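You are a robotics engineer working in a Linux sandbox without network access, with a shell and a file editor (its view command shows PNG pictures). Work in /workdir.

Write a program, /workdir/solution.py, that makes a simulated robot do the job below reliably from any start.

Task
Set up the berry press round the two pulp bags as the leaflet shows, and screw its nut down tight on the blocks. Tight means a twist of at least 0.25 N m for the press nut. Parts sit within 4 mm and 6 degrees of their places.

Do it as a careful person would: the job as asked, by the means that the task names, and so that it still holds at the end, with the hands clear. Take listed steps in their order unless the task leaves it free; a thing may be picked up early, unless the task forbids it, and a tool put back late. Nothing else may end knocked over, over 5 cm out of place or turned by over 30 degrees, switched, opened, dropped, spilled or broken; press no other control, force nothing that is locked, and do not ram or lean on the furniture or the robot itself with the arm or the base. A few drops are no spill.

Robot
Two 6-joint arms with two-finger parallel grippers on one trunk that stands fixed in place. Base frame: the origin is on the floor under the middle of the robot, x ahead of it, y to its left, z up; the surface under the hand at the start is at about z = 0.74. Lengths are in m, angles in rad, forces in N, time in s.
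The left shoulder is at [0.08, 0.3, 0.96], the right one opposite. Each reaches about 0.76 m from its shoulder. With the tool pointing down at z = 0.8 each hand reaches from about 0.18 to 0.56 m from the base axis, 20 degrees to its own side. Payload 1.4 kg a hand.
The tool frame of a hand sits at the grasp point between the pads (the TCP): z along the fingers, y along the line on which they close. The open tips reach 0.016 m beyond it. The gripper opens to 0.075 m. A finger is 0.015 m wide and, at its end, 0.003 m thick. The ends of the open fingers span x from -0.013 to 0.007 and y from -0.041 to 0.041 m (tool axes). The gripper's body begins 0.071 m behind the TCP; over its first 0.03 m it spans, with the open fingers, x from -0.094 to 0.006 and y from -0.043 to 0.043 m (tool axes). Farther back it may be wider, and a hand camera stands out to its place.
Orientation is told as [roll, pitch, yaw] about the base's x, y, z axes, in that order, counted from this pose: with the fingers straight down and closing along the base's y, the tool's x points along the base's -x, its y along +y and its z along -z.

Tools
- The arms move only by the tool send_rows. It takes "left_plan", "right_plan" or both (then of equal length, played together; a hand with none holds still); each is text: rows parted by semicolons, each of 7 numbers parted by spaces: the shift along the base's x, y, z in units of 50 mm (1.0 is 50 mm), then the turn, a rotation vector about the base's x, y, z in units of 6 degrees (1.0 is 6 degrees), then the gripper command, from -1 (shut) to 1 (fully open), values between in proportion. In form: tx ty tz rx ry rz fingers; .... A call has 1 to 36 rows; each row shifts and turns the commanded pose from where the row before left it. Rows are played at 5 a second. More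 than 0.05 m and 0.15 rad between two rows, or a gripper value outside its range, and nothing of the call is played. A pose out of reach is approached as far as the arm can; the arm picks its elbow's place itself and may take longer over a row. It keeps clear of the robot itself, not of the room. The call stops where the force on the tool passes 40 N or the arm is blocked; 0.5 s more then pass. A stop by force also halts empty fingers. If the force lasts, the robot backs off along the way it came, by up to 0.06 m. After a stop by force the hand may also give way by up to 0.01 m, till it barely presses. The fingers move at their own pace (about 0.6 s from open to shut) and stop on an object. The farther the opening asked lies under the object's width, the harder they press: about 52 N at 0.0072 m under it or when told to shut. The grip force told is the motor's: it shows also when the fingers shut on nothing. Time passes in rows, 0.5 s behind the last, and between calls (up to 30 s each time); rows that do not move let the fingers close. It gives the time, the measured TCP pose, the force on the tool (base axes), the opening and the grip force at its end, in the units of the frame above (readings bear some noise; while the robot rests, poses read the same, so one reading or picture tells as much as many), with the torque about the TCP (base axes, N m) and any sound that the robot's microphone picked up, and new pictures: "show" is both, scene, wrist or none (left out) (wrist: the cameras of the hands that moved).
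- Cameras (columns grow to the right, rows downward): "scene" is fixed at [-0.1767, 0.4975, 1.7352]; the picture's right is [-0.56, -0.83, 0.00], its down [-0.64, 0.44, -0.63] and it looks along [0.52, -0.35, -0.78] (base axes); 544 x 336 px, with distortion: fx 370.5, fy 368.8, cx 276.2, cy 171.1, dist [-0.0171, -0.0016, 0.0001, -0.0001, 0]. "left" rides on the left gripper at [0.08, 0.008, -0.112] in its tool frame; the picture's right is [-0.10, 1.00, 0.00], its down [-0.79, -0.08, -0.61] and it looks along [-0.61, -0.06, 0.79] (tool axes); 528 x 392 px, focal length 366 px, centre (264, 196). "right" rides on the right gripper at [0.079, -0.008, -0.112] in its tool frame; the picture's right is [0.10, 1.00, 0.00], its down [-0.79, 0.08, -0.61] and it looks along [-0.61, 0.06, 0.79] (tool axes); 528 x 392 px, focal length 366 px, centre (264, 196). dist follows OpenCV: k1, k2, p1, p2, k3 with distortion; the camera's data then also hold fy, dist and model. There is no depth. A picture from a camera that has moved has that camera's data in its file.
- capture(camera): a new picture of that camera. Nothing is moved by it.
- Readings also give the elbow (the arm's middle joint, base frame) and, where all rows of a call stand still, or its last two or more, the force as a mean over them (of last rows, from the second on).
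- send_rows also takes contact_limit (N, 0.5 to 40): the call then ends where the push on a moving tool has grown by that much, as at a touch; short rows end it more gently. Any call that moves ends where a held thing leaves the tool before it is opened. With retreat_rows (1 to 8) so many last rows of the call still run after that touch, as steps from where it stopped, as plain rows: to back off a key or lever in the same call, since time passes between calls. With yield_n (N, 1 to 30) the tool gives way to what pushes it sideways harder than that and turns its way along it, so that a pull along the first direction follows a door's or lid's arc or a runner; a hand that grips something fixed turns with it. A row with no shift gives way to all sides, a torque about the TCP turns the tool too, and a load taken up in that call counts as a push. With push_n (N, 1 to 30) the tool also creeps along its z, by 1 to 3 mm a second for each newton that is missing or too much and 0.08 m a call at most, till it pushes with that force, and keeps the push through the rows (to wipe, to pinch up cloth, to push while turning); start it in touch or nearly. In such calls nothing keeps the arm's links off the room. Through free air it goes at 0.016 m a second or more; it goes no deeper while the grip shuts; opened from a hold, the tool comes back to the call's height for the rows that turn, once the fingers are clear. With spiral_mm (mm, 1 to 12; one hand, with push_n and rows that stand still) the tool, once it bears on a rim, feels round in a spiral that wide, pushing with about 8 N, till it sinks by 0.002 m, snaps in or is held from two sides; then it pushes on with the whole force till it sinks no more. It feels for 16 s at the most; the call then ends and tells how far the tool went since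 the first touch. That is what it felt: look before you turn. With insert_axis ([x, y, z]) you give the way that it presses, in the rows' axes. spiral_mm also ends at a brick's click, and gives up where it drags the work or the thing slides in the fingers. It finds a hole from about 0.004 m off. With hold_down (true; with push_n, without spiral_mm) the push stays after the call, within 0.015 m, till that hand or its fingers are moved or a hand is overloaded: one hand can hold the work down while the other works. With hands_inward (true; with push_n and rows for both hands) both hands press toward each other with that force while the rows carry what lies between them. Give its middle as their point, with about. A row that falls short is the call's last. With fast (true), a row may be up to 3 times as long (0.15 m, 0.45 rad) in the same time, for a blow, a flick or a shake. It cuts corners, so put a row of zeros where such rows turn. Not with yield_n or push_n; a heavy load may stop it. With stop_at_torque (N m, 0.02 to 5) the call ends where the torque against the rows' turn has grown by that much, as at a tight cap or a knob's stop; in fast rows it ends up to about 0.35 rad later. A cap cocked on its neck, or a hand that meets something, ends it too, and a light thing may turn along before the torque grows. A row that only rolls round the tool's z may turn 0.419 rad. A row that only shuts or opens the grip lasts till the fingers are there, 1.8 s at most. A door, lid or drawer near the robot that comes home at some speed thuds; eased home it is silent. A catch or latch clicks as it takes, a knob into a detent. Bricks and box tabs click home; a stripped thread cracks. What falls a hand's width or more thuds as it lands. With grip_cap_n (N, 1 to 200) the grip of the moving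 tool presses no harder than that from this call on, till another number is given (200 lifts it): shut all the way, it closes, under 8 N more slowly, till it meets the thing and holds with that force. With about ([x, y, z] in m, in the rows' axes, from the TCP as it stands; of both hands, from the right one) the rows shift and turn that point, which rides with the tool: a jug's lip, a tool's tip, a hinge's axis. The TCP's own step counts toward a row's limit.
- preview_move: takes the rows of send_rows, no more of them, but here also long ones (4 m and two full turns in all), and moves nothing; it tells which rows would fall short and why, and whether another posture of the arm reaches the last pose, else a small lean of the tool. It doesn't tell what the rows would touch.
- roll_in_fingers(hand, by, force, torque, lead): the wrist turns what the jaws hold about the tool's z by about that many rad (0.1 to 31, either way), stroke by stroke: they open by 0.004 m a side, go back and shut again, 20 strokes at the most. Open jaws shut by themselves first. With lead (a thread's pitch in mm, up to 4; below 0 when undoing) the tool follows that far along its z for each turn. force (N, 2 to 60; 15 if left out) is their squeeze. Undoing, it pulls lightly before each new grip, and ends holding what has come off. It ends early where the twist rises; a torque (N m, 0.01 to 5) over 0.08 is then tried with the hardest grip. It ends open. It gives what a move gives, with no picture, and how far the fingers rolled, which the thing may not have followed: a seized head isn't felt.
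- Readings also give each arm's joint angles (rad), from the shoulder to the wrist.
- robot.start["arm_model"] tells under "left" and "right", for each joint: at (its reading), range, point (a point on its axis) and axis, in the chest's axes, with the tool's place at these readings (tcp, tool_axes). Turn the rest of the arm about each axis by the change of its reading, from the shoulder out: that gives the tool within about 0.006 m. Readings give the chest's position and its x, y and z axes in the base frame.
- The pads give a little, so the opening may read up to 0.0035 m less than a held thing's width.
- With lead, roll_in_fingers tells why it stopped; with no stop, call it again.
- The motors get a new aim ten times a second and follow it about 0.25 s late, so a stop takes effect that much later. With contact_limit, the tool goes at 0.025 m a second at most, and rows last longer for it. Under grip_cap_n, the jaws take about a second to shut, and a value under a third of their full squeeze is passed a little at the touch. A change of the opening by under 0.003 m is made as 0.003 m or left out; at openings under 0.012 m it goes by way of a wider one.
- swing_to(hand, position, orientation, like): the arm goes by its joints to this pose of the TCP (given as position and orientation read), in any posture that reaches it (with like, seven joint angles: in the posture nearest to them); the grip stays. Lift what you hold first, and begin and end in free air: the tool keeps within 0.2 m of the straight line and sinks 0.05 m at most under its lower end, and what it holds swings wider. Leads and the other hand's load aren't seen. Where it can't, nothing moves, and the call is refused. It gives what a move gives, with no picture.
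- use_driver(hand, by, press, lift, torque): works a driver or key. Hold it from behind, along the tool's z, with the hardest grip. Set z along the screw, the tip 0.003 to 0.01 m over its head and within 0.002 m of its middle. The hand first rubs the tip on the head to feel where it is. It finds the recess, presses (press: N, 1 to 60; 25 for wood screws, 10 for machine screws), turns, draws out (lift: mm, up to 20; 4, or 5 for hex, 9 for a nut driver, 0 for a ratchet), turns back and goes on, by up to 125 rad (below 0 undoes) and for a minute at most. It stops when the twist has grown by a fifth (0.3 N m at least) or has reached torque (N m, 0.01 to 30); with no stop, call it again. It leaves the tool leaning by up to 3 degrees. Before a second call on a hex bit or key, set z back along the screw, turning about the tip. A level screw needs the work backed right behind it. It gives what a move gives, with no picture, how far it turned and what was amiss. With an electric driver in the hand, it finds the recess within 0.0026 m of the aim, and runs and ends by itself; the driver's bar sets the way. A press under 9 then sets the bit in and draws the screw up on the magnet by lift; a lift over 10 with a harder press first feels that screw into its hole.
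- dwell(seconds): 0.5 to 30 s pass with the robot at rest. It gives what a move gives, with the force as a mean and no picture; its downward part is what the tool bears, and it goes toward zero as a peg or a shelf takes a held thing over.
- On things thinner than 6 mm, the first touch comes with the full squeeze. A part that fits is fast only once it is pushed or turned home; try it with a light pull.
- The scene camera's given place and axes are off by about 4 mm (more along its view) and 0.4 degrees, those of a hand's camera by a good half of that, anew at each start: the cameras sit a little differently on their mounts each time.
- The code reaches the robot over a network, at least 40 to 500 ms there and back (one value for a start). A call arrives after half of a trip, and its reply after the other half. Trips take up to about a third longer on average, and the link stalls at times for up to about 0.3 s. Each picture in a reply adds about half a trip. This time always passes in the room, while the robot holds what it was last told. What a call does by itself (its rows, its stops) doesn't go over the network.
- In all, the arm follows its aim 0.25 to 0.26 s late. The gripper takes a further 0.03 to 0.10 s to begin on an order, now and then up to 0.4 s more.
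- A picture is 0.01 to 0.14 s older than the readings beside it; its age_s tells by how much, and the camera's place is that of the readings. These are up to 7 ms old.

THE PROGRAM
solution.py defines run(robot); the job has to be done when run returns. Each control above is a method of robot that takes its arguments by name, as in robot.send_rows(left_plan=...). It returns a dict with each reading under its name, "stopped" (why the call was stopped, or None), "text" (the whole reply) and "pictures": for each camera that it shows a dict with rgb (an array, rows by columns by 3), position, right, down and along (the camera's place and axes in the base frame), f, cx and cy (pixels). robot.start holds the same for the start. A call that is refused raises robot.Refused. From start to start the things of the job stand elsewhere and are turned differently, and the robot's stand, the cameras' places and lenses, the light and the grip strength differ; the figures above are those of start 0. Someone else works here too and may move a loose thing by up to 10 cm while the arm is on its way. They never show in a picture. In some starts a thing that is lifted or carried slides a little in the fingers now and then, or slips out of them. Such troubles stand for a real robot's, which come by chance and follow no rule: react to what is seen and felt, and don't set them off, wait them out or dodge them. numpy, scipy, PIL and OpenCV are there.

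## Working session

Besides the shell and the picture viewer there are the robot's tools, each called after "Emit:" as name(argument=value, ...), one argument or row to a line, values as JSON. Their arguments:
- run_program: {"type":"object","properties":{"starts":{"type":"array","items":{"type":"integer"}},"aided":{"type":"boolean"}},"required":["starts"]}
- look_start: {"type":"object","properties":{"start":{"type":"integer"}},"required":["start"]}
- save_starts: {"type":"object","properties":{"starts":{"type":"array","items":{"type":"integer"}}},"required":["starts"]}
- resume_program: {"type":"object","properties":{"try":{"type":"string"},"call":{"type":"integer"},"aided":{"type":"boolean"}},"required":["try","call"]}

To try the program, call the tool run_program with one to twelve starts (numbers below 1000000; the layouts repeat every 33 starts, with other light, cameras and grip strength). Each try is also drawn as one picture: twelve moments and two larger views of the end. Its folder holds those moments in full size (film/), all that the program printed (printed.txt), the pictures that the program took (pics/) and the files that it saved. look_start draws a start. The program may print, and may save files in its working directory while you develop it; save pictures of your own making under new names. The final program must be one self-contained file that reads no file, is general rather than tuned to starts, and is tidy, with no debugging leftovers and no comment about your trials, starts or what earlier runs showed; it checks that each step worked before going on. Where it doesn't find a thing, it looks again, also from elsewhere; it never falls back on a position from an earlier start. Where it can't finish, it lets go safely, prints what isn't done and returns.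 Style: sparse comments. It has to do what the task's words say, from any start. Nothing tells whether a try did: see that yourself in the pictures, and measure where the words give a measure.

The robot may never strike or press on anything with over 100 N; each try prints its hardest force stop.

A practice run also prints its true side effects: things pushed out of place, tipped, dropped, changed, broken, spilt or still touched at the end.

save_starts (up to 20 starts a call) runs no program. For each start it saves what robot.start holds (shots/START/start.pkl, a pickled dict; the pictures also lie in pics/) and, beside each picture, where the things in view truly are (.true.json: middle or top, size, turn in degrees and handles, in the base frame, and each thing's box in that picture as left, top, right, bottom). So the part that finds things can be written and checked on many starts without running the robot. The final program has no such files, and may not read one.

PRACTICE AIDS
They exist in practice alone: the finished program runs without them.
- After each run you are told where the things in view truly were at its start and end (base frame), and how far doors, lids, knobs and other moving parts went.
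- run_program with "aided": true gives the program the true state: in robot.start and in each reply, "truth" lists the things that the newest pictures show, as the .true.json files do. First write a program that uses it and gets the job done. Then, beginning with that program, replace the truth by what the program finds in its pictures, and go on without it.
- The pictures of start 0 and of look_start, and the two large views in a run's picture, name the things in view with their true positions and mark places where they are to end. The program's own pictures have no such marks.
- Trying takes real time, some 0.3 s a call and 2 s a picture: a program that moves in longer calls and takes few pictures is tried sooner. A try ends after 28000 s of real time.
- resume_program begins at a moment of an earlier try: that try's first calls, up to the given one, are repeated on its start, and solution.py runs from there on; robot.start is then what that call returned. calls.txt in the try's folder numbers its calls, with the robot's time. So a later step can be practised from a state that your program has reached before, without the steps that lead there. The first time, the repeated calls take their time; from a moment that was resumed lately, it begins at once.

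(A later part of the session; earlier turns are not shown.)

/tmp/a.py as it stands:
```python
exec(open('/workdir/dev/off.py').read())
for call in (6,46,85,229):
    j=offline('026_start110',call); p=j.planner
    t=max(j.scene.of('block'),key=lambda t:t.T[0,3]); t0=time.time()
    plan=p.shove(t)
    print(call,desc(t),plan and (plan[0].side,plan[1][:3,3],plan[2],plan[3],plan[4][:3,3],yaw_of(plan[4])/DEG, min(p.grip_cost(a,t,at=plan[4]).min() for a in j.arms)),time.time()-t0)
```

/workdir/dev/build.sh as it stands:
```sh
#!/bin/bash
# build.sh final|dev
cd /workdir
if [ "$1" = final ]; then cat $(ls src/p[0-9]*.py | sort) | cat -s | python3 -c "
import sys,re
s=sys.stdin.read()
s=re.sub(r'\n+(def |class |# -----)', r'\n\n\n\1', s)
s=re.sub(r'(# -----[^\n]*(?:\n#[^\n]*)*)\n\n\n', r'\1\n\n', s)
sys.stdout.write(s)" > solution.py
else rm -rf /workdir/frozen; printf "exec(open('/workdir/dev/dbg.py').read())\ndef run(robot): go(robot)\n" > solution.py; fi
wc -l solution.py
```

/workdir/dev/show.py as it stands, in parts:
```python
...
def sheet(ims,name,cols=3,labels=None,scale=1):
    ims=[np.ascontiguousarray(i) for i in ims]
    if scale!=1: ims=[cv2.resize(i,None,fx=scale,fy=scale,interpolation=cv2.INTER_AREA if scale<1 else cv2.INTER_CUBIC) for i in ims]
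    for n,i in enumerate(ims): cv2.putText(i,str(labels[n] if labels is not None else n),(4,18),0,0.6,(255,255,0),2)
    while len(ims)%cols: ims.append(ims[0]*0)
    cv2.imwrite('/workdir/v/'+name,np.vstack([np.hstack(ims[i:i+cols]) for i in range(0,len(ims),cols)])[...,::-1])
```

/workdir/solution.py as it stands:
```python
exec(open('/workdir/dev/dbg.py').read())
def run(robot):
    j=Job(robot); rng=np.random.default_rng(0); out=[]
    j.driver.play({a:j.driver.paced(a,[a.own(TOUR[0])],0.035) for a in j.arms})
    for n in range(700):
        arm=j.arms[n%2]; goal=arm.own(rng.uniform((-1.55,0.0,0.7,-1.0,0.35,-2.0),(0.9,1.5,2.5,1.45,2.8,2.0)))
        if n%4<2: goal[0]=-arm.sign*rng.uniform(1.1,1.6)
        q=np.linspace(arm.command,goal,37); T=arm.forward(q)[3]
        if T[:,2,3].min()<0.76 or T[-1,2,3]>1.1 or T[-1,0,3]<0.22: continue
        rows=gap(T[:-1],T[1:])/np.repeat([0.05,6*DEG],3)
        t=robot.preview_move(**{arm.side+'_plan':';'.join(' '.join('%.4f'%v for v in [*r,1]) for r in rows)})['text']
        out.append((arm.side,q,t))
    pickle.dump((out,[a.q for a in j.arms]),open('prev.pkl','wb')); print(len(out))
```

```bash
cd /workdir && sed -n 200,440p src/p92_job.py; cat dev/dbg.py dev/off.py
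```

```text
            self.driver.jaws(arm, width + PICK_GAPS[-1], 4)
            self.lose(thing, "was not gripped")
        along_pads = gap(pose(), inv(target()) @ arm.hand()) * (1, 0, 1, 0, 1, 0)
        held = inv(grip @ nudged(pose(), along_pads))
        arm.load, about = thing, carried(held[:3, 3])
        self.scene.put(thing, held, about @ FRESH_GRIP @ about.T, arm)
        self.mind(arm, self.rise(arm, look=True))

    def put(self, arm, sites):
        """Sets the load down at the first of the sites, or at another if that suits the grip better."""
        thing, helper = arm.load, self.other(arm)
        target = lambda shift=0: shifted(site.where(), shift) @ inv(thing.T)
        for _ in range(2):
            site = self.planner.landing(arm, sites) or sites[0]
            self.mind(arm, self.travel(arm, arm.reach(target(site.entry[0])), True))
            q = arm.reach(target())[None]
            if arm.slack(q)[0] > -0.03 and self.planner.clearance(arm, q, arm.opening, [thing])[0] > 0.0015:
                break
        else:
            raise Setback(f"the {thing.kind} can't be put down with this grip")
        watched = self.watch(helper, thing, arm.reach(target(site.entry[-1])))
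        both = lambda shots: shots + [self.driver.capture(helper) for _ in watched]
        if watched:
            self.mind(arm, [self.driver.capture(arm)] + watched)
        for allowed in (0.004, 0.006, 0.008):
            self.mind(arm, both(self.slide(arm, target(site.entry[-1]), look=True)))
            self.settle(arm, target(site.entry[-1]))
            self.mind(arm, both(self.slide(arm, target(), 0.005, True, free=False)))
            error, height = gap(site.where(), thing.where()), gap(site.rest(), thing.where())[2]
            if (error[2] < allowed or thing.kind == "staple" and height < 0.016) and norm(error[3:]) < 7 * DEG:
                break
        else:
            raise Setback(f"the {thing.kind} doesn't go down")
        if norm(error[:2]) > 0.0015 and thing.kind != "staple":
            self.settle(arm, target(), 0.002)
        self.let_go(arm, nudged(site.rest(), gap(site.where(), thing.where()) * (1, 1, 0, 0, 0, 1)))
        for neighbour in self.scene.things:
            if neighbour.side:
                self.scene.loosen(neighbour, JOSTLED)
        good = self.see(both(self.rise(arm, look=True)))[thing].good
        if not good or site.side and misfit(self.scene, thing, site.side) > 0.6:
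            self.scene.loosen(thing, LET_GO)
            if not any([self.see(self.watch(a, thing))[thing].good for a in (arm, helper)]) and not good:
                self.lose(thing, "is not where it was put")

    def let_go(self, arm, T):
        thing, arm.load = arm.load, None
        self.scene.put(thing, T, LET_GO)
        self.follow(arm, [arm.q], 0.01, free=False)
        self.driver.jaws(arm, arm.opening + RELEASE_GAP + 0.001, 3)

    def set_upright(self, thing):
        """Takes a thing that has tumbled and lets it go low over the table, so that it tips back onto its foot."""
        plan = self.planner.righting(thing)
        if plan:
            arm, grip, width, T = plan
            self.pick(arm, thing, grip, width, (thing.T @ grip)[:3, :3] @ BACK_OFF)
            self.mind(arm, self.travel(arm, arm.reach(shifted(T @ inv(thing.T), LIFT)), True))
            self.slide(arm, T @ inv(thing.T), 0.007, free=False)
            self.let_go(arm, thing.where())
            self.slide(arm, arm.hand() @ pose(p=BACK_OFF), 0.005, free=False)
            self.rise(arm)
        return bool(plan)

    def shove(self, thing):
        """Pushes or draws a thing that can't be gripped where it lies to a better place."""
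        plan = self.planner.shove(thing)
        if plan:
            arm, tool, shift, on_top, outcome = plan
            touch, arm.asked = inv(thing.T) @ tool, 0
            self.approach(arm, thing, lambda: thing.T @ touch)
            self.slide(arm, shifted(thing.T @ touch, 0.004 * UP * on_top), 0.007, free=False)
            q = arm.reach(shifted(thing.T @ touch, np.linspace(0, 1, 9)[:, None] * shift))
            q += arm.give(q, TIP, DRAG_FORCE * on_top)
            self.follow(arm, q[:1], 0.005, free=False)
            self.follow(arm, q, 0.006, free=False, origin=q[0])
            self.slide(arm, shifted(arm.hand(), -0.006 * unit(shift) * (not on_top) + 0.01 * UP), free=False)
            self.rise(arm)
            thing.T = outcome
        return bool(plan)

    def review(self, kind):
        """Notes which parts of a kind sit in their places. A near miss passes once it has been tried again,
        and a part that others cover is seen too poorly to be judged closely."""
        covered = any(t.side for later in list(PLACES)[list(PLACES).index(kind) + 1:] for t in self.scene.of(later))
        for thing in self.scene.of(kind):
            side = min((1, -1)[:PARTS[kind]], key=lambda side: misfit(self.scene, thing, side))
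            limit = 2.0 if covered else 1.0 if thing.side else min(FIRST_LIMIT[kind] + 0.15 * max(thing.tries - 1, 0), 1.0)
            thing.side = side if misfit(self.scene, thing, side) < limit else None

    def install(self, kind):
        """Makes one move toward filling the places of a kind of part."""
        scene, sides = self.scene, free_sides(self.scene, kind)
        if kind == "staple" and 1 in sides:
            for thing in scene.of(kind):
                thing.side = None
        things = [t for t in scene.of(kind) if not t.side]
        astray = [(t, side) for t in things for side in sides if t.tries and misfit(scene, t, side) < 4]
        if astray:
            things, sides = [astray[0][0]], [astray[0][1]]
        sites = [s for side in sides[:2 if kind in HALF_ROUND else 1] for s in sites_of(scene, kind, side)]
        move = self.planner.choose(things, sites, stands_of(scene, kind))
        if move:
            arm, thing, grip, site = move
            self.pick(arm, thing, GRIPS[kind].T[grip], GRIPS[kind].width[grip])
            self.put(arm, [site] + [s for s in sites if s.side == site.side])
            thing.tries += site.side is not None
        elif astray and misfit(scene, *astray[0]) < 1:
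            things[0].side = sides[0]
        else:
            self.ready(things)
        self.review(kind)

    def ready(self, things):
        """Makes one of some things fit to be gripped, and looks for it again."""
        for thing in things:
            lying = apply(thing.T, thing.shape.verts)[:, 2].min() < TABLE + 0.0025
            if lying and (upset(thing.kind, thing.T[2, :3]) > 30 * DEG and self.set_upright(thing) or self.shove(thing)):
                self.forget(thing)
                return self.survey()
        raise Setback(f"no way to move a {things[0].kind} was found")

    # ------------------------------------------------------------ the nut

    def play(self, nut):
        """How far the nut still is above the blocks."""
        return nut.T[2, 3] - max(block.T[2, 3] for block in self.scene.of("block")) - BLOCK_HEIGHT * MM

    def stroke(self, nut, hard):
        """Pushes a handle round with the shut fingertips. Returns whether the nut held against the push."""
        plan = self.planner.stroke(nut, hard, self.cranking)
        if plan is None:
            raise Setback("the nut's handles can't be reached")
        arm, R, start, touch, end = plan
        self.cranking, centre, radius = arm, nut.T[:3, 3], CRANK[0]
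        tool = lambda a, ahead=0: pose(R, apply(flat(*centre, a), CRANK - ahead * Y) - R @ TIP)
        tip = lambda near: near + wrap(azimuth(apply(arm.hand(), TIP) - centre) - near)
        self.park(self.other(arm))
        arm.asked = 0
        self.travel(arm, arm.reach(shifted(tool(start), CRANK_LIFT)))
        free = max(end, touch - max(self.play(nut) - 1.2 * MM, 0) / PITCH * 2 * math.pi)
        self.slide(arm, tool(start))
        self.follow(arm, arm.reach(tool(np.linspace(start, free, 16))), 0.008, free=False)
        now, ahead, held = tip(free), 0.009, False
        while free > end and not held and (now > end or ahead > 0.009) and now > end - 30 * DEG:
            reply = self.driver.play({arm: arm.reach(tool(now, ahead))[None]}, 3, free=False)
            before, now = now, tip(now)
            force = np.dot(reply.get(arm.side + "_mean force", reply[arm.side + "_contact_force"]), turn(UP, now) @ Y)
            stalled = (before - now) * radius < 0.005
            held = reply["halted"] or stalled and (not hard or ahead > 0.055 or ahead > 0.03 and force > TIGHTENING_FORCE)
            ahead = ahead + 0.004 if stalled else max(ahead - 0.004, 0.009)
        turned = max(touch - now, 0)
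        nut.T = shifted(nut.T @ flat(0, 0, 0, -turned), -turned / (2 * math.pi) * PITCH * UP)
        self.scene.loosen(nut, spread((0.2, 0.2, 0.5), (0.2, 0.2, 8)))
        self.slide(arm, tool(now + 10 * DEG), free=False)
        if not self.see(self.rise(arm, CRANK_LIFT[2], True))[nut].good:
            self.lose(nut, "is not seen on the spindle")
        return held

    def screw_down(self):
        nut = self.scene.of("nut")[0]
        if self.stroke(nut, False) and self.stroke(nut, True):
            if self.play(nut) > 0.002:
                raise Setback("the nut sticks before it reaches the blocks")
            self.tight = True

    # ------------------------------------------------------------ the whole

    def recover(self):
        """Puts down what is held, lifts the hands clear and takes a fresh look."""
        for arm in self.arms:
            arm.bias = np.zeros(6)
            if arm.load:
                self.rise(arm)
                site = (self.planner.landing(arm, stands_of(self.scene, arm.load.kind))
                        or self.planner.landing(arm, self.planner.spots(arm.load)))
                if site is None:
                    raise Setback(f"there is nowhere to put the {arm.load.kind} down")
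                self.put(arm, [site])
            if self.scene.things and arm.hand()[2, 3] < TABLE + 0.12:
                self.rise(arm, TABLE + 0.13 - arm.hand()[2, 3])
        self.survey()

    def work(self):
        setbacks, unsure = [], True
        for _ in range(90):
            try:
                if unsure:
                    self.recover()
                    for kind in PLACES:
                        self.review(kind)
                unsure, kinds = False, [kind for kind in PLACES if free_sides(self.scene, kind)]
                if kinds:
                    self.install(kinds[0])
                elif not self.tight:
                    self.screw_down()
                else:
                    return
            except Setback as setback:
                print(f"Setback: {setback}.")
                setbacks, unsure = setbacks + [str(setback)], True
                for arm in self.arms:
                    self.planner.shunned[arm].append(arm.hand())
                if len(setbacks) > 14 or setbacks[-3:] == setbacks[-1:] * 3 and setbacks[-1].startswith("no"):
                    return

    def withdraw(self):
        for arm in self.arms:
            try:
                if arm.load:
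                    drop = apply(arm.load.where(), arm.load.shape.verts)[:, 2].min() - TABLE
                    self.driver.play({arm: self.driver.paced(arm, [arm.raised(arm.q, -drop)], 0.005)}, free=False, contact_limit=12)
                    self.let_go(arm, arm.load.where())
                    self.rise(arm)
                if self.scene.things:
                    self.park(arm)
            except Setback as setback:
                print(f"Setback: {setback}.")

    def report(self):
        undone = [f"a {kind} is not in its place" for kind in PLACES for _ in free_sides(self.scene, kind)]
        undone += ["the nut is not tight"] * (not self.tight)
        print("Not done: " + "; ".join(undone) + "." if undone else "The press is set up and its nut is tight.")


def run(robot):
    job = Job(robot)
    job.work()
    job.withdraw()
    job.report()
exec(open('/workdir/dev/lib.py').read())
import traceback, os
class Tap:
    def __init__(s, r): s.r = r; s.start = r.start; s.Refused = r.Refused; s.n = 0; s.truth = {}; s.last = r.start; s.rec = []
    def __getattr__(s, k):
        def f(**kw):
            o = getattr(s.r, k)(**kw); s.n += 1
            if 'left_position' in o: s.last = o
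            s.truth = o.get('truth') or s.truth
            return o
        return f
def tilt(G): return round(math.acos(np.clip(-G[2,2],-1,1))/DEG)
def f6(g): return '[%.1f %.1f %.1f|%.1f %.1f %.1f]' % (*(g[:3]*1e3), *(g[3:]/DEG))
def desc(t): T = t.where(); return '%s(%d,%d,%d y%d l%d)' % (t.kind, *np.round(t.middle() * 1e3), yaw_of(T) / DEG, lean_of(T) / DEG)
_trial = trial; LOG = [print]
def trial(scene, shots, kind, T, cov=STANDING):
    r = _trial(scene, shots, kind, T, cov); LOG[0]('    trial', kind, np.round(apply(r[1], SHAPES[kind].centre) * 1e3), 'y%d l%d %.2f' % (yaw_of(r[1]) / DEG, lean_of(r[1]) / DEG, r[0])); return r
class Dbg(Job):
    def __init__(s, robot):
        s.tap = Tap(robot); super().__init__(s.tap); s.t0 = time.time(); s.logf = open('log.txt', 'w'); os.makedirs('ov', exist_ok=True); os.makedirs('st', exist_ok=True)
        s.mot = []; send = s.driver.send; LOG[0] = s.log
        def logged(commands, look=False, **o):
            pre = {a: (a.q.copy(), a.command.copy(), a.bias.copy()) for a in commands}; r = send(commands, look, **o)
            for a, c in commands.items(): s.mot.append(dict(n=s.tap.n, side=a.side, pre=pre[a], cmd=c, q=a.q.copy(), load=a.load and a.load.kind, com=a.load and apply(a.load.T, a.load.shape.centre), F=r.get(a.side + '_mean force', r[a.side + '_contact_force']), M=r[a.side + '_wrist_torque']))
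            extra = [l for l in r['text'].split('\n') if 'sound' in l or 'microphone' in l or 'stopped' in l or 'reach' in l or 'left the' in l or 'heard' in l]
            if extra: s.log('  TEXT', extra)
            return r
        s.driver.send = logged
    def log(s, *a): print('c%d %ds' % (s.tap.n, time.time()-s.t0), *a, file=s.logf, flush=True)
    def see(s, shots):
        before = {t: t.T for t in s.scene.things}
        fits = super().see(shots)
        for sh in shots[:2]:
            cv2.imwrite('ov/%03d_%s.jpg' % (s.tap.n, sh.arm.side), picture(s.scene, sh, 1)[..., ::-1], [1, 92]); cv2.imwrite('ov/%03d_%s_raw.jpg' % (s.tap.n, sh.arm.side), sh.view.rgb[..., ::-1], [1, 97])
        t = getattr(s, 'focus', None)
        if t in fits: s.log('  see', ''.join(sh.arm.side[0] for sh in shots), t.kind, 'n%d e%.2f c%.2f' % (fits[t].count, fits[t].edges, fits[t].colour), f6(gap(before[t], t.T)),
              ' '.join('BAD:%s' % x.kind for x, f in fits.items() if f.bad))
        return fits
    def follow(s, arm, corners, pace, look=False, **o):
        r = super().follow(arm, corners, pace, look, **o)
        s.log('  move', arm.side[0], len(corners), f6(gap(arm.hand(np.array(corners[-1])), arm.hand())), 'F', np.round(s.tap.last[arm.side + '_contact_force']), 'op %.1f' % (arm.opening*1e3))
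        return r
    def tour(s, jitter):
        shots = super().tour(jitter)
        pickle.dump([(sh.arm.side, {a.side: v for a, v in sh.stance.items()}, dict(rgb=sh.view.rgb, f=sh.view.f, cx=sh.view.cx, cy=sh.view.cy)) for sh in shots], open('st/tour%03d.pkl' % s.tap.n, 'wb')); s.save()
        return shots
    def survey(s):
        s.log('SURVEY'); s.focus = None
        try: super().survey()
        finally: s.log('FOUND', s.scene.table is not None and s.scene.table.ravel(), ' '.join(map(desc, s.scene.things)))
    def recover(s):
        s.log('RECOVER', getattr(s, 'why', '')); super().recover()
    def guard(s, f, *a):
        s.save()
        try: return f(*a)
        except Setback as e: s.why = str(e); raise
    def install(s, kind): return s.guard(super().install, kind)
    def screw_down(s): return s.guard(super().screw_down)
    def forget(s, thing): s.log('FORGET', desc(thing)); super().forget(thing)
    def pick(s, arm, thing, G, width, *a):
        s.focus = thing
        s.log('PICK', desc(thing), arm.side, 'grip', np.round(G[:3, 3]*1e3), 'tilt', tilt(G), 'width %.1f' % (width*1e3))
        return super().pick(arm, thing, G, width, *a)
    def put(s, arm, sites):
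        thing = s.focus = arm.load; site = sites[0]; s.log('PUT', thing.kind, site.side, site.where()[:3, 3], 'cost %.1f' % site.cost)
        super().put(arm, sites)
        R = min((x.rest() for x in sites), key=lambda R: norm(gap(R, thing.T)))
        s.log('RESULT', thing.kind, f6(gap(R, thing.T)), 'misfit %.2f' % misfit(s.scene, thing, site.side) if site.side else 'stop')
    def shove(s, thing):
        s.focus = thing; s.log('SHOVE', desc(thing)); r = super().shove(thing); s.log('SHOVED', r, desc(thing)); return r
    def set_upright(s, thing):
        s.focus = thing; s.log('SHOVE-UPRIGHT', desc(thing)); r = super().set_upright(thing); s.log('SHOVED', r, desc(thing)); return r
    def stroke(s, nut, hard):
        s.focus = nut; k = len(s.mot); r = super().stroke(nut, hard)
        s.log('STROKE', s.cranking.side[0], 'hard' * hard, r, 'play %.2f' % (s.play(nut) * 1e3), desc(nut), 'F', [int(norm(np.array(m['F']))) for m in s.mot[k:] if len(m['cmd']) == 4]); return r
    def let_go(s, arm, T):
        s.log('  let go', f6(gap(T, arm.load.where()))); return super().let_go(arm, T)
    def save(s):
        pickle.dump(s.mot, open('mot.pkl', 'wb')); d = s.driver
        pickle.dump(dict(call=s.tap.n, arms=[{k: v for k, v in a.__dict__.items() if k not in ('load','view')} for a in s.arms], P=s.scene.P, table=s.scene.table, tone=[d.tone[a] for a in s.arms], hints=s.hints,
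                         things=[(t.kind, t.T, t.slot, t.side, t.tries) for t in s.scene.things]), open('st/%03d.pkl' % s.tap.n, 'wb'))
    def load(s, path, live=True):
        o = pickle.load(open(path, 'rb'))
        for a, v, t in zip(s.arms, o['arms'], o['tone']): a.__dict__.update(v); s.driver.tone[a] = t
        s.tap.n = o['call']
        for a in s.arms:
            if live: s.driver.capture(a)
        s.scene.P, s.scene.table, s.hints = o['P'], o['table'], o.get('hints', s.hints); s.scene.things = []
        for k, T, slot, side, *tries in o['things']:
            t = Thing(k, T, slot); t.side = side; t.tries = (tries or [0])[0]; s.scene.things.append(t)
        s.scene.posture = {a: a.q for a in s.arms}
        if live:
            rec = s.recover
            def once(): s.recover = rec
            s.recover = once
def go(robot, start=None, state=None):
    if state: robot.start = pickle.load(open('/workdir/shots/%d/start.pkl' % start, 'rb')) if isinstance(start, int) else pickle.load(open(start, 'rb'))
    pickle.dump({k: v for k, v in robot.start.items()}, open('start.pkl', 'wb'))
    j = Dbg(robot)
    try:
        if state: j.load(state)
        j.work(); j.withdraw(); j.report()
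        print('misfits', ' '.join('%s %.2f' % (t.kind[:3], misfit(j.scene, t, t.side)) for t in j.scene.things if t.side), '| real %ds' % (time.time() - j.t0))
    except Exception as e:
        j.log(traceback.format_exc()); print('CRASH', traceback.format_exc()[-500:])
    j.save()
    return j
exec(open('/workdir/dev/dbg.py').read())
def offline(run, call):
    run=glob.glob('/workdir/runs/'+run+'*')[0]
    class R: pass
    r=R(); r.start=pickle.load(open(run+'/start.pkl','rb')); r.Refused=Exception
    os.makedirs('/tmp/off',exist_ok=True); os.chdir('/tmp/off')
    j=Dbg(r); j.load(run+'/st/%03d.pkl'%call,False); j.run=run; j.mot=pickle.load(open(run+'/mot.pkl','rb')); os.chdir('/workdir')
    for a in j.arms: j.driver.shot(a,r.start['pictures'][a.side])
    return j
def lows(j,arm,q,op):
    for (sh,T),n in zip(arm.bodies(q,op),'fa fb palm cam wrist fore upper'.split()):
        P=apply(T,sh.probes); near=min((sh2.distance(apply(inv(S),P),0.05).min(),k) for k,(sh2,S) in enumerate(j.planner.obstacles()))
        print(n,'low %.1f'%((P[:,2].min()-TABLE)*1e3),'near %.1f'%(near[0]*1e3),(j.scene.things+[None])[near[1]] and j.scene.things[near[1]].kind,end=' | ')
    print()
def stance(j,n):
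    for m in j.mot:
        if m['n']<=n: j.arms[m['side']=='right'].q=m['q']
def shot_at(j,n,side,op=None):
    stance(j,n); arm=j.arms[side=='right']
    if op is not None: arm.opening=op
    pic=dict(pickle.load(open(j.run+'/start.pkl','rb'))['pictures'][side]); pic['rgb']=cv2.imread(j.run+'/ov/%03d_%s_raw.jpg'%(n,side))[...,::-1].copy()
    j.driver.shot(arm,pic); j.driver.shot(arm,pic)
    return j.driver.shot(arm,pic)
def zoom(j,sh,t,z,size=440):
    u,v=sh.view.project(apply(inv(sh.arm.eye(sh.stance[sh.arm][0])),t.middle()))
    return cv2.getRectSubPix(picture(j.scene,sh,z),(size,size),(u*z,v*z))
```

```bash
cd /workdir && export OMP_NUM_THREADS=1 OPENBLAS_NUM_THREADS=1 && time python3 /tmp/a.py; cat dev/t4.py dev/lib.py; dev/build.sh final; python3 -c "
import time;t=time.time()
import solution;print(time.time()-t)"
```

```text
6 block(753,-75,753 y-60 l0) ('right', array([ 0.77 , -0.145,  0.769]), array([-0.015,  0.053,  0.   ]), np.False_, array([ 0.738, -0.039,  0.74 ]), -51.599788570442485, np.float64(inf)) 7.994499921798706
46 block(754,-75,753 y-60 l0) ('right', array([ 0.749, -0.073,  0.773]), array([-0.141, -0.141,  0.   ]), np.True_, array([ 0.613, -0.217,  0.74 ]), -60.21824865500281, np.float64(1.453210830456873)) 1.7689542770385742
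85 block(754,-75,753 y-60 l0) ('right', array([ 0.749, -0.075,  0.772]), array([-0.141, -0.141,  0.   ]), np.True_, array([ 0.613, -0.217,  0.74 ]), -60.38660216537905, np.float64(0.7450459505547641)) 1.7642369270324707
229 block(754,-75,753 y-60 l0) ('right', array([ 0.749, -0.075,  0.772]), array([-0.141, -0.141,  0.   ]), np.True_, array([ 0.612, -0.216,  0.739]), -60.45342302277614, np.float64(0.745519971985696)) 1.8274672031402588
exec(open('/workdir/dev/dbg.py').read())
L=pickle.load(open('/workdir/dev/layouts.pkl','rb'))
KNOWN={0:(.49,.03),4:(.49,-.07),2:(.59,-.02),32:(.54,.13),7:(.44,-.07),11:(.54,.03),12:(.49,-.12),20:(.49,.03),26:(.54,-.07),31:(.54,-.07)}
class Ideal(Job):
    def __init__(s,n,dx):
        class R: start=pickle.load(open(f'/workdir/shots/{n}/start.pkl','rb'))
        super().__init__(R); sc=s.scene; s.out=[]
        for a in s.arms: a.q=a.own(TOUR[0]); a.opening=a.asked=0.0; a.calibration[0]=-dx
        px,py=np.round((L[n]['press']-(0.49,0.03))/0.05)*0.05+(0.49,0.03)
        pr=sc.add('press',flat(px,py,TABLE),STANDING); sc.table=np.array([(0.2,-0.65),(0.95,0.62)])
        for t in L[n]['things']:
            k=KIND[t['name']]; sc.add(k,flat(*t['centre'][:2],t['foot_top_z'][0],t['yaw']*DEG)@pose(p=-SHAPES[k].centre*(1,1,0)),STANDING)
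        C=np.array([(px+a,py+b) for a in(-.05,0,.05) for b in(-.05,0,.05)]); C=C[np.argsort(norm(C-L[n]['press']))]
        d=apart(pr.shape,flat(*C.T,TABLE),[(t.shape,t.T) for t in sc.things[1:]],0.01)
        pr.T=flat(*KNOWN.get(n,C[np.argmax(d>0.006)]),TABLE)
    def pick(s,arm,t,G,w):
        g=int(np.abs(GRIPS[t.kind].T-G).sum((1,2)).argmin()); s.cur=t,g; s.cost=s.planner.grip_cost(arm,t,among=[g])[g]
    def put(s,arm,sites):
        (t,g),site=s.cur,sites[0]; c=s.planner.grip_cost(arm,t,site,among=[g])[g]
        s.out.append('%s%s%s%d(%.0f,%.0f)'%(t.kind[:3],('+%.1f'%site.cost if site.cost else '') if site.side else '~',arm.side[0].upper(),tilt(GRIPS[t.kind].T[g]),s.cost,c)); t.T=site.rest()
    def forget(s,t): pass
    def survey(s): pass
    def shove(s,t):
        t0=time.time(); r=s.planner.shove(t)
        if r: s.out.append('%s%s(%d,%d,tilt%d,turn%d,%.0fs)'%('DRAG' if r[3] else 'PUSH',r[0].side[0],*r[2][:2]*1e3,tilt(r[1]),gap(t.T,r[4])[5]/DEG,time.time()-t0)); t.T=r[4]
        return bool(r)
    def set_upright(s,t):
        t0=time.time(); r=s.planner.righting(t)
        if r:
            a,G,w,T=r; ups,h,o=tipping(t.kind); k=ups.query(T[2,:3])[1]; R0=min(rests_of(t.kind),key=lambda R:abs(upset(t.kind,R[2,:3])-o[k]))
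            s.out.append('RIGHT%s(w%d,tilt%d->%d,close%.1f,lean%d->%d,fall%d,%.0fs)'%(a.side[0],w*1e3,tilt(t.T@G),tilt(T@G),(T@G)[2,1],upset(t.kind,T[2,:3])/DEG,o[k]/DEG,(apply(T,t.shape.verts)[:,2].min()-TABLE)*1e3,time.time()-t0))
            t.T=flat(*apply(T,t.shape.centre)[:2],TABLE,yaw_of(T))@R0
        return bool(r)
def solve(n,dx):
    j=Ideal(n,dx); t0=time.time()
    for kind in os.environ.get("KINDS"," ".join(PLACES)).split():
        for _ in range(9):
            if not free_sides(j.scene,kind): break
            loose=[t for t in j.scene.of(kind) if not t.side]
            if not loose: j.out.append(kind+'?'); break
            try: j.install(kind)
            except Setback as e:
                j.out.append('%s-FAIL%s'%(kind.upper(),[int(np.isfinite(j.planner.grip_cost(a,t)).sum()) for t in loose for a in j.arms]))
                sd=free_sides(j.scene,kind)[0]; loose[0].T=place_of(j.scene,kind,sd); loose[0].side=sd
        else: j.out.append('LOOP')
    print(n,j.scene.things[0].T[:2,3],' '.join(j.out),'%.0fs'%(time.time()-t0),flush=True); return j
if __name__=='__main__':
    for n in sys.argv[2:]: solve(int(n),float(sys.argv[1])*MM)
import glob, pickle, json, sys, time
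sys.path.insert(0,'/workdir/dev')
for _f in sorted(glob.glob('/workdir/src/p[0-9]*.py')): exec(compile(open(_f).read(),_f,'exec'))
from show import pics, sheet
np.set_printoptions(linewidth=200,precision=3,suppress=True)
def overlay(view, eye, things, scale=2, gamma=0.8, solid=False):
    r = Render(view, eye, things)
    im = cv2.resize((255 * (view.rgb / 255.) ** gamma).astype(np.uint8), None, fx=scale, fy=scale, interpolation=cv2.INTER_CUBIC)
    if solid:
        m=cv2.resize(r.solid[r.face].astype(np.float32),im.shape[1::-1],interpolation=cv2.INTER_NEAREST)
        im[cv2.morphologyEx(m,cv2.MORPH_GRADIENT,np.ones((2,2)))>0]=(255,255,0)
    for k, (s, T) in enumerate(things):
        e = r.edges(k, 4.0)
        if e is None: continue
        for u, v in view.project(apply(inv(eye) @ T, e['points'])):
            cv2.circle(im, (int((u + .5) * scale * 8 - 4), int((v + .5) * scale * 8 - 4)), 7, (0, 255, 0), -1, cv2.LINE_AA, 3)
    return im
KIND={'pulp bag':'bag','basket half':'half','half-round board':'board','press block':'block','press nut':'nut','staple holder':'holder','brass staple':'staple','leaflet':'leaflet'}
class Fake:
    def __init__(s,start): s.start=start
def replay(run):
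    L=pickle.load(open(f'/workdir/runs/{run}/log.pkl','rb')); d=Driver(Fake(L[0])); shots=[]; truth={}
    for o in L:
        for t in o.get('truth',[]): truth[t['name'],tuple(np.round(t['centre'],2))]=t
    sc=Scene(d.arms)
    for o in L[1:]:
        if 'left_position' in o:
            for a in d.arms: a.update(o)
        for a in d.arms:
            if a.side in o.get('pictures',{}): shots.append(d.shot(a,o['pictures'][a.side]))
    return d,sc,shots,[t for t in truth.values() if t['name'] in KIND]
def compare(sc,truth):
    out=[]
    for t in truth:
        k=KIND[t['name']]; c=np.array(t['centre']); S=[x for x in sc.things if x.kind.endswith(k)]
        if not S: out.append(k+' MISSING'); continue
        x=min(S,key=lambda x:norm(x.middle()[:2]-c[:2])); per=360 if k in('bag','half','board','leaflet') else 180
        out.append('%s %s %.1f'%(k,((x.middle()-c)[:2]*1e3).round(1),(yaw_of(x.where())/DEG-t['yaw']+per/2)%per-per/2))
    return ' | '.join(out)
def picture(sc,shot,scale=1):
    r=sc.render(shot); return overlay(shot.view,shot.eye,r.things,scale)
1969 solution.py
2.836333751678467
real	0m16.910s
user	0m16.378s
sys	0m0.437s
```

Emit:
run_program(
  starts=[201,214],
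)

```text
start 201: the program ran to its end; ended at 1121 s after 364 calls; force stops 0; side effects: none; picture: runs/029_start201/film.png
truly, at the start (base frame, m): pulp bag middle [0.709, -0.105, 0.771], turned 137.0 degrees; basket half middle [0.591, -0.345, 0.787], turned -117.0 degrees; brass staple middle [0.303, -0.173, 0.766], turned -78.0 degrees; half-round board middle [0.329, 0.176, 0.758], turned -129.0 degrees; press block middle [0.404, -0.387, 0.753], turned 172.0 degrees; pulp bag middle [0.547, 0.191, 0.771], turned 180.0 degrees; basket half middle [0.487, 0.36, 0.787], turned 45.0 degrees; brass staple middle [0.289, -0.108, 0.766], turned -78.0 degrees; half-round board middle [0.312, 0.396, 0.758], turned 43.0 degrees; press block middle [0.481, -0.135, 0.753], turned 57.0 degrees; press nut middle [0.331, 0.002, 0.758], turned 0.0 degrees; staple holder middle [0.296, -0.141, 0.754], turned -78.0 degrees; leaflet middle [0.763, 0.254, 0.873], turned -80.0 degrees
truly, at the end (base frame, m): pulp bag middle [0.489, 0.066, 0.816], turned 88.0 degrees; basket half middle [0.491, -0.011, 0.827], turned -90.0 degrees; brass staple middle [0.408, 0.03, 0.857], turned -90.0 degrees; half-round board middle [0.492, -0.006, 0.865], turned -90.0 degrees; press block middle [0.515, 0.029, 0.896], turned -91.0 degrees; pulp bag middle [0.49, -0.006, 0.816], turned -90.0 degrees; basket half middle [0.491, 0.069, 0.827], turned 90.0 degrees; brass staple middle [0.574, 0.029, 0.857], turned -89.0 degrees; half-round board middle [0.489, 0.065, 0.865], turned 90.0 degrees; press block middle [0.466, 0.03, 0.896], turned 89.0 degrees; press nut middle [0.49, 0.03, 0.927], turned -48.0 degrees; staple holder middle [0.296, -0.141,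 0.754], turned -78.0 degrees
Setback: the bag is not where it was.
The press is set up and its nut is tight.

start 214: the program ran to its end; ended at 1689 s after 514 calls; force stops 0; side effects: none; picture: runs/029_start214/film.png
truly, at the start (base frame, m): pulp bag middle [0.559, -0.146, 0.771], turned 87.0 degrees; basket half middle [0.587, -0.307, 0.787], turned 125.0 degrees; brass staple middle [0.398, -0.186, 0.766], turned -98.0 degrees; half-round board middle [0.369, 0.211, 0.758], turned 94.0 degrees; press block middle [0.33, -0.184, 0.753], turned 108.0 degrees; pulp bag middle [0.55, 0.168, 0.771], turned 80.0 degrees; basket half middle [0.537, 0.399, 0.787], turned 14.0 degrees; brass staple middle [0.408, -0.121, 0.766], turned -98.0 degrees; half-round board middle [0.347, 0.35, 0.758], turned 72.0 degrees; press block middle [0.328, -0.315, 0.753], turned -127.0 degrees; press nut middle [0.323, 0.017, 0.758], turned -51.0 degrees; staple holder middle [0.403, -0.153, 0.754], turned -98.0 degrees; leaflet middle [0.737, 0.32, 0.873], turned -89.0 degrees
truly, at the end (base frame, m): basket half middle [0.489, -0.012, 0.827], turned -90.0 degrees; brass staple middle [0.572, 0.029, 0.857], turned -91.0 degrees; half-round board middle [0.49, 0.067, 0.865], turned 90.0 degrees; press block middle [0.514, 0.03, 0.896], turned 89.0 degrees; pulp bag middle [0.489, -0.003, 0.816], turned -89.0 degrees; basket half middle [0.489, 0.068, 0.827], turned 90.0 degrees; brass staple middle [0.405, 0.027, 0.857], turned -91.0 degrees; half-round board middle [0.491, -0.005, 0.865], turned -91.0 degrees; press block middle [0.468, 0.029, 0.896], turned -91.0 degrees; press nut middle [0.49, 0.03, 0.927], turned -61.0 degrees;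 staple holder middle [0.39, -0.15, 0.754], turned -112.0 degrees
Setback: the bag is not where it was.
Setback: the bag has shifted in the left hand.
Setback: the bag has shifted in the left hand.
Setback: the bag has shifted in the left hand.
Setback: the bag has shifted in the left hand.
Setback: the bag has shifted in the left hand.
Setback: the bag can't be put down with this grip.
Setback: the bag slipped from the left hand.
The press is set up and its nut is tight.
```

View /workdir/runs/029_start214/film.png

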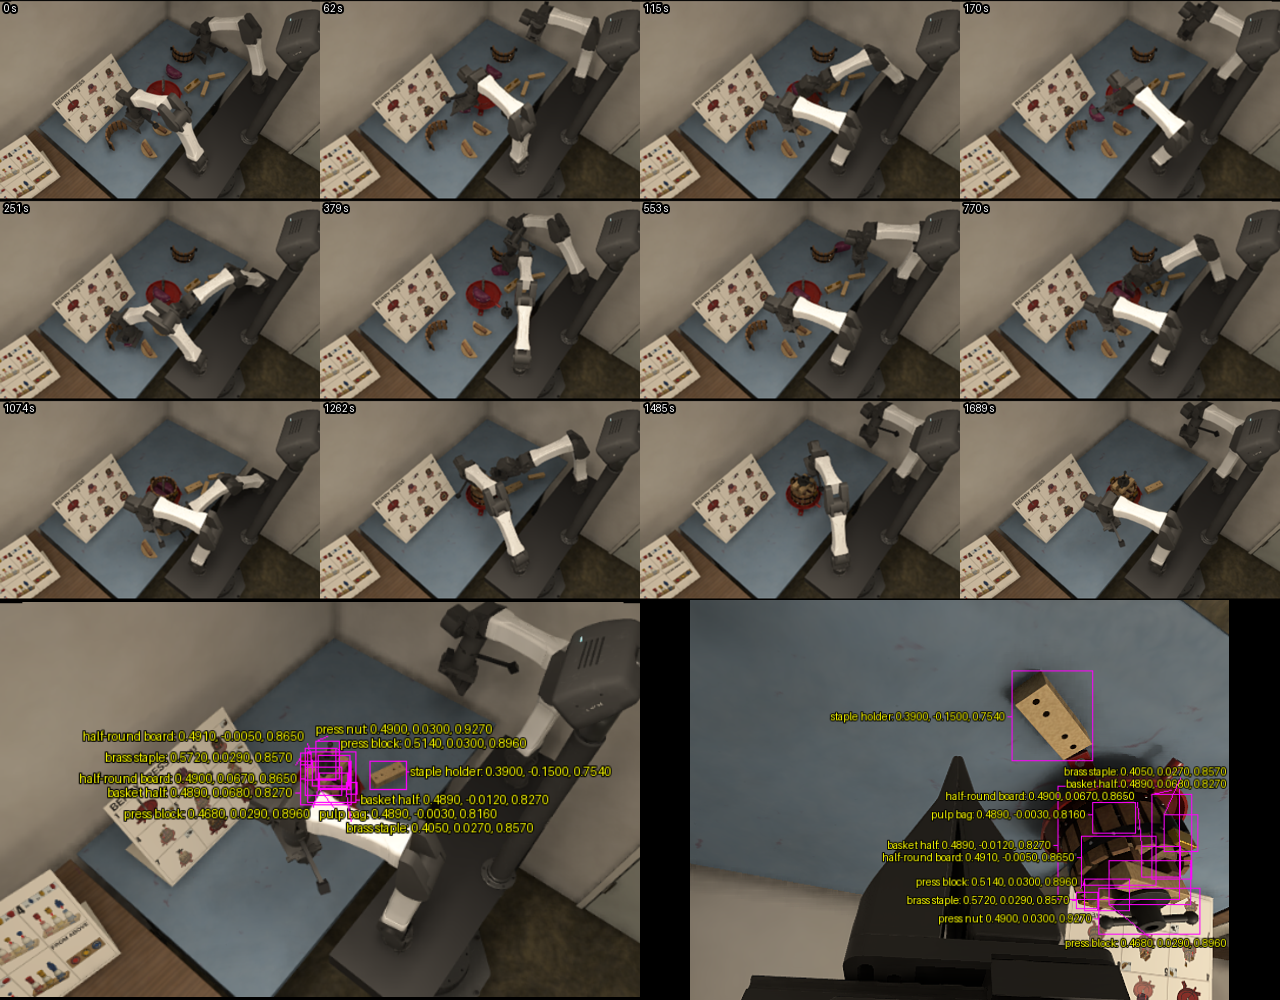

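```bash
cd /workdir && cp solution.py /tmp/final_029.py && dev/build.sh dev; sed -n 1,110p runs/029_start214/calls.txt | cut -c1-110 | awk 'NR%1==0' | head -5; ls runs/029_start214/pics | tr '\n' ' ' | cut -c1-2500; cat dev/lg.sh dev/ov.py dev/show.py
```

```text
2 solution.py
1 2.9 s send_rows
2 7.5 s send_rows
3 10.6 s send_rows
4 14.2 s send_rows
5 18.6 s send_rows
000_left.json 000_left.png 000_right.json 000_right.png 000_scene.json 000_scene.png 001_left.json 001_left.png 001_right.json 001_right.png 002_left.json 002_left.png 002_right.json 002_right.png 004_left.json 004_left.png 004_right.json 004_right.png 005_left.json 005_left.png 005_right.json 005_right.png 007_left.json 007_left.png 007_right.json 007_right.png 008_left.json 008_left.png 008_right.json 008_right.png 014_left.json 014_left.png 014_right.json 014_right.png 015_left.json 015_left.png 015_right.json 015_right.png 017_left.json 017_left.png 017_right.json 017_right.png 018_left.json 018_left.png 018_right.json 018_right.png 020_left.json 020_left.png 020_right.json 020_right.png 021_left.json 021_left.png 021_right.json 021_right.png 025_right.json 025_right.png 026_right.json 026_right.png 029_right.json 029_right.png 031_right.json 031_right.png 033_left.json 033_left.png 035_right.json 035_right.png 036_right.json 036_right.png 037_left.json 037_left.png 039_right.json 039_right.png 041_left.json 041_left.png 045_right.json 045_right.png 047_left.json 047_left.png 050_left.json 050_left.png 054_left.json 054_left.png 054_right.json 054_right.png 055_left.json 055_left.png 055_right.json 055_right.png 056_left.json 056_left.png 056_right.json 056_right.png 058_left.json 058_left.png 058_right.json 058_right.png 059_left.json 059_left.png 059_right.json 059_right.png 060_left.json 060_left.png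 060_right.json 060_right.png 064_left.json 064_left.png 067_left.json 067_left.png 070_left.json 070_left.png 071_left.json 071_left.png 073_right.json 073_right.png 074_left.json 074_left.png 075_left.json 075_left.png 076_right.json 076_right.png 080_left.json 080_left.png 081_right.json 081_right.png 088_left.json 088_left.png 089_right.json 089_right.png 093_left.json 093_left.png 095_left.json 095_left.png 097_left.json 097_left.png 100_left.json 100_left.png 101_right.json 101_right.png 102_left.json 102_left.png 103_left.json 103_left.png 105_right.json 105_right.png 107_left.json 107_left.png 108_right.json 108_right.png 113_left.json 113_left.png 115_left.json 115_left.png 116_right.json 116_right.png 118_left.json 118_left.png 119_left.json 119_left.png 120_right.json 120_right.png 122_left.json 122_left.png 123_right.json 123_right.png 124_left.json 124_left.png 125_right.json 125_right.png 128_left.json 128_left.png 130_left.json 130_left.png 132_left.json 132_left.png 134_left.json 134_left.png 138_left.json 138_left.png 138_right.json 138_
#!/bin/bash
# lg.sh run [from to]  : outline, or all lines between two calls
f=$(ls -d /workdir/runs/$1*)/log.txt
if [ -z "$2" ]; then grep -E 'PICK|RESULT|RECOVER|FORGET|TEXT|SHOVE|Error|STROKE . hard' $f | sed -E 's/ +/ /g; s/ [0-9]+s / /; s/ width.*//; s/\. / /g' | cut -c1-${W:-150}
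else awk -v a=$2 -v b=$3 '{c=substr($1,2)+0; if(c>=a&&c<=b)print}' $f | sed -E 's/ +/ /g; s/ [0-9]+s / /; s/\. / /g' | cut -c1-${W:-170}; fi
import sys,cv2,glob
sys.path.insert(0,'/workdir/dev')
from show import sheet
# ov.py run cols scale crop(x0,y0,x1,y1|all) names...
run=glob.glob('/workdir/runs/'+sys.argv[1]+'*')[0]; cols=int(sys.argv[2]); sc=float(sys.argv[3]); crop=None if sys.argv[4]=='all' else list(map(int,sys.argv[4].split(',')))
ims=[];lab=[]
for n in sys.argv[5:]:
    raw=n.endswith('!'); n=n.rstrip('!'); k=int(n[:-1]); side='left' if n[-1]=='l' else 'right'
    f=f'{run}/ov/{k:03d}_{side}_raw.jpg' if raw else f'{run}/ov/{k:03d}_{side}.jpg'
    im=cv2.imread(f)
    if im is None: print('no',f); continue
    im=im[...,::-1]
    if raw: im=(255*(im/255.)**0.75).astype('uint8')
    if crop: im=im[crop[1]:crop[3],crop[0]:crop[2]]
    ims.append(im); lab.append(n)
sheet(ims,'a.png',cols,lab,sc)
import pickle,cv2,sys,numpy as np
def pics(run):
    L=pickle.load(open(f'/workdir/runs/{run}/log.pkl','rb'))
    out=[]; last={}
    for o in L:
        last.update({k:v for k,v in o.items() if k!='pictures'})
        for k,p in o.get('pictures',{}).items():
            if k!='scene': out.append(dict(p,cam=k,read=dict(last)))
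    return L[0],out
def sheet(ims,name,cols=3,labels=None,scale=1):
    ims=[np.ascontiguousarray(i) for i in ims]
    if scale!=1: ims=[cv2.resize(i,None,fx=scale,fy=scale,interpolation=cv2.INTER_AREA if scale<1 else cv2.INTER_CUBIC) for i in ims]
    for n,i in enumerate(ims): cv2.putText(i,str(labels[n] if labels is not None else n),(4,18),0,0.6,(255,255,0),2)
    while len(ims)%cols: ims.append(ims[0]*0)
    cv2.imwrite('/workdir/v/'+name,np.vstack([np.hstack(ims[i:i+cols]) for i in range(0,len(ims),cols)])[...,::-1])
```

```bash
cd /workdir && python3 -c "
import sys;sys.path.insert(0,'dev')
from show import *
n='067_left 070_left 071_left 073_right 074_left 075_left 076_right 080_left 081_right 088_left 089_right 093_left 095_left 097_left 100_left 101_right 102_left 103_left 113_left 119_left 120_right 124_left 128_left 130_left'.split()
sheet([(255*(cv2.imread('runs/029_start214/pics/%s.png'%k)[...,::-1]/255.)**.75).astype('uint8') for k in n],'a.png',6,n,0.5)"
```

```text
(no output)
```

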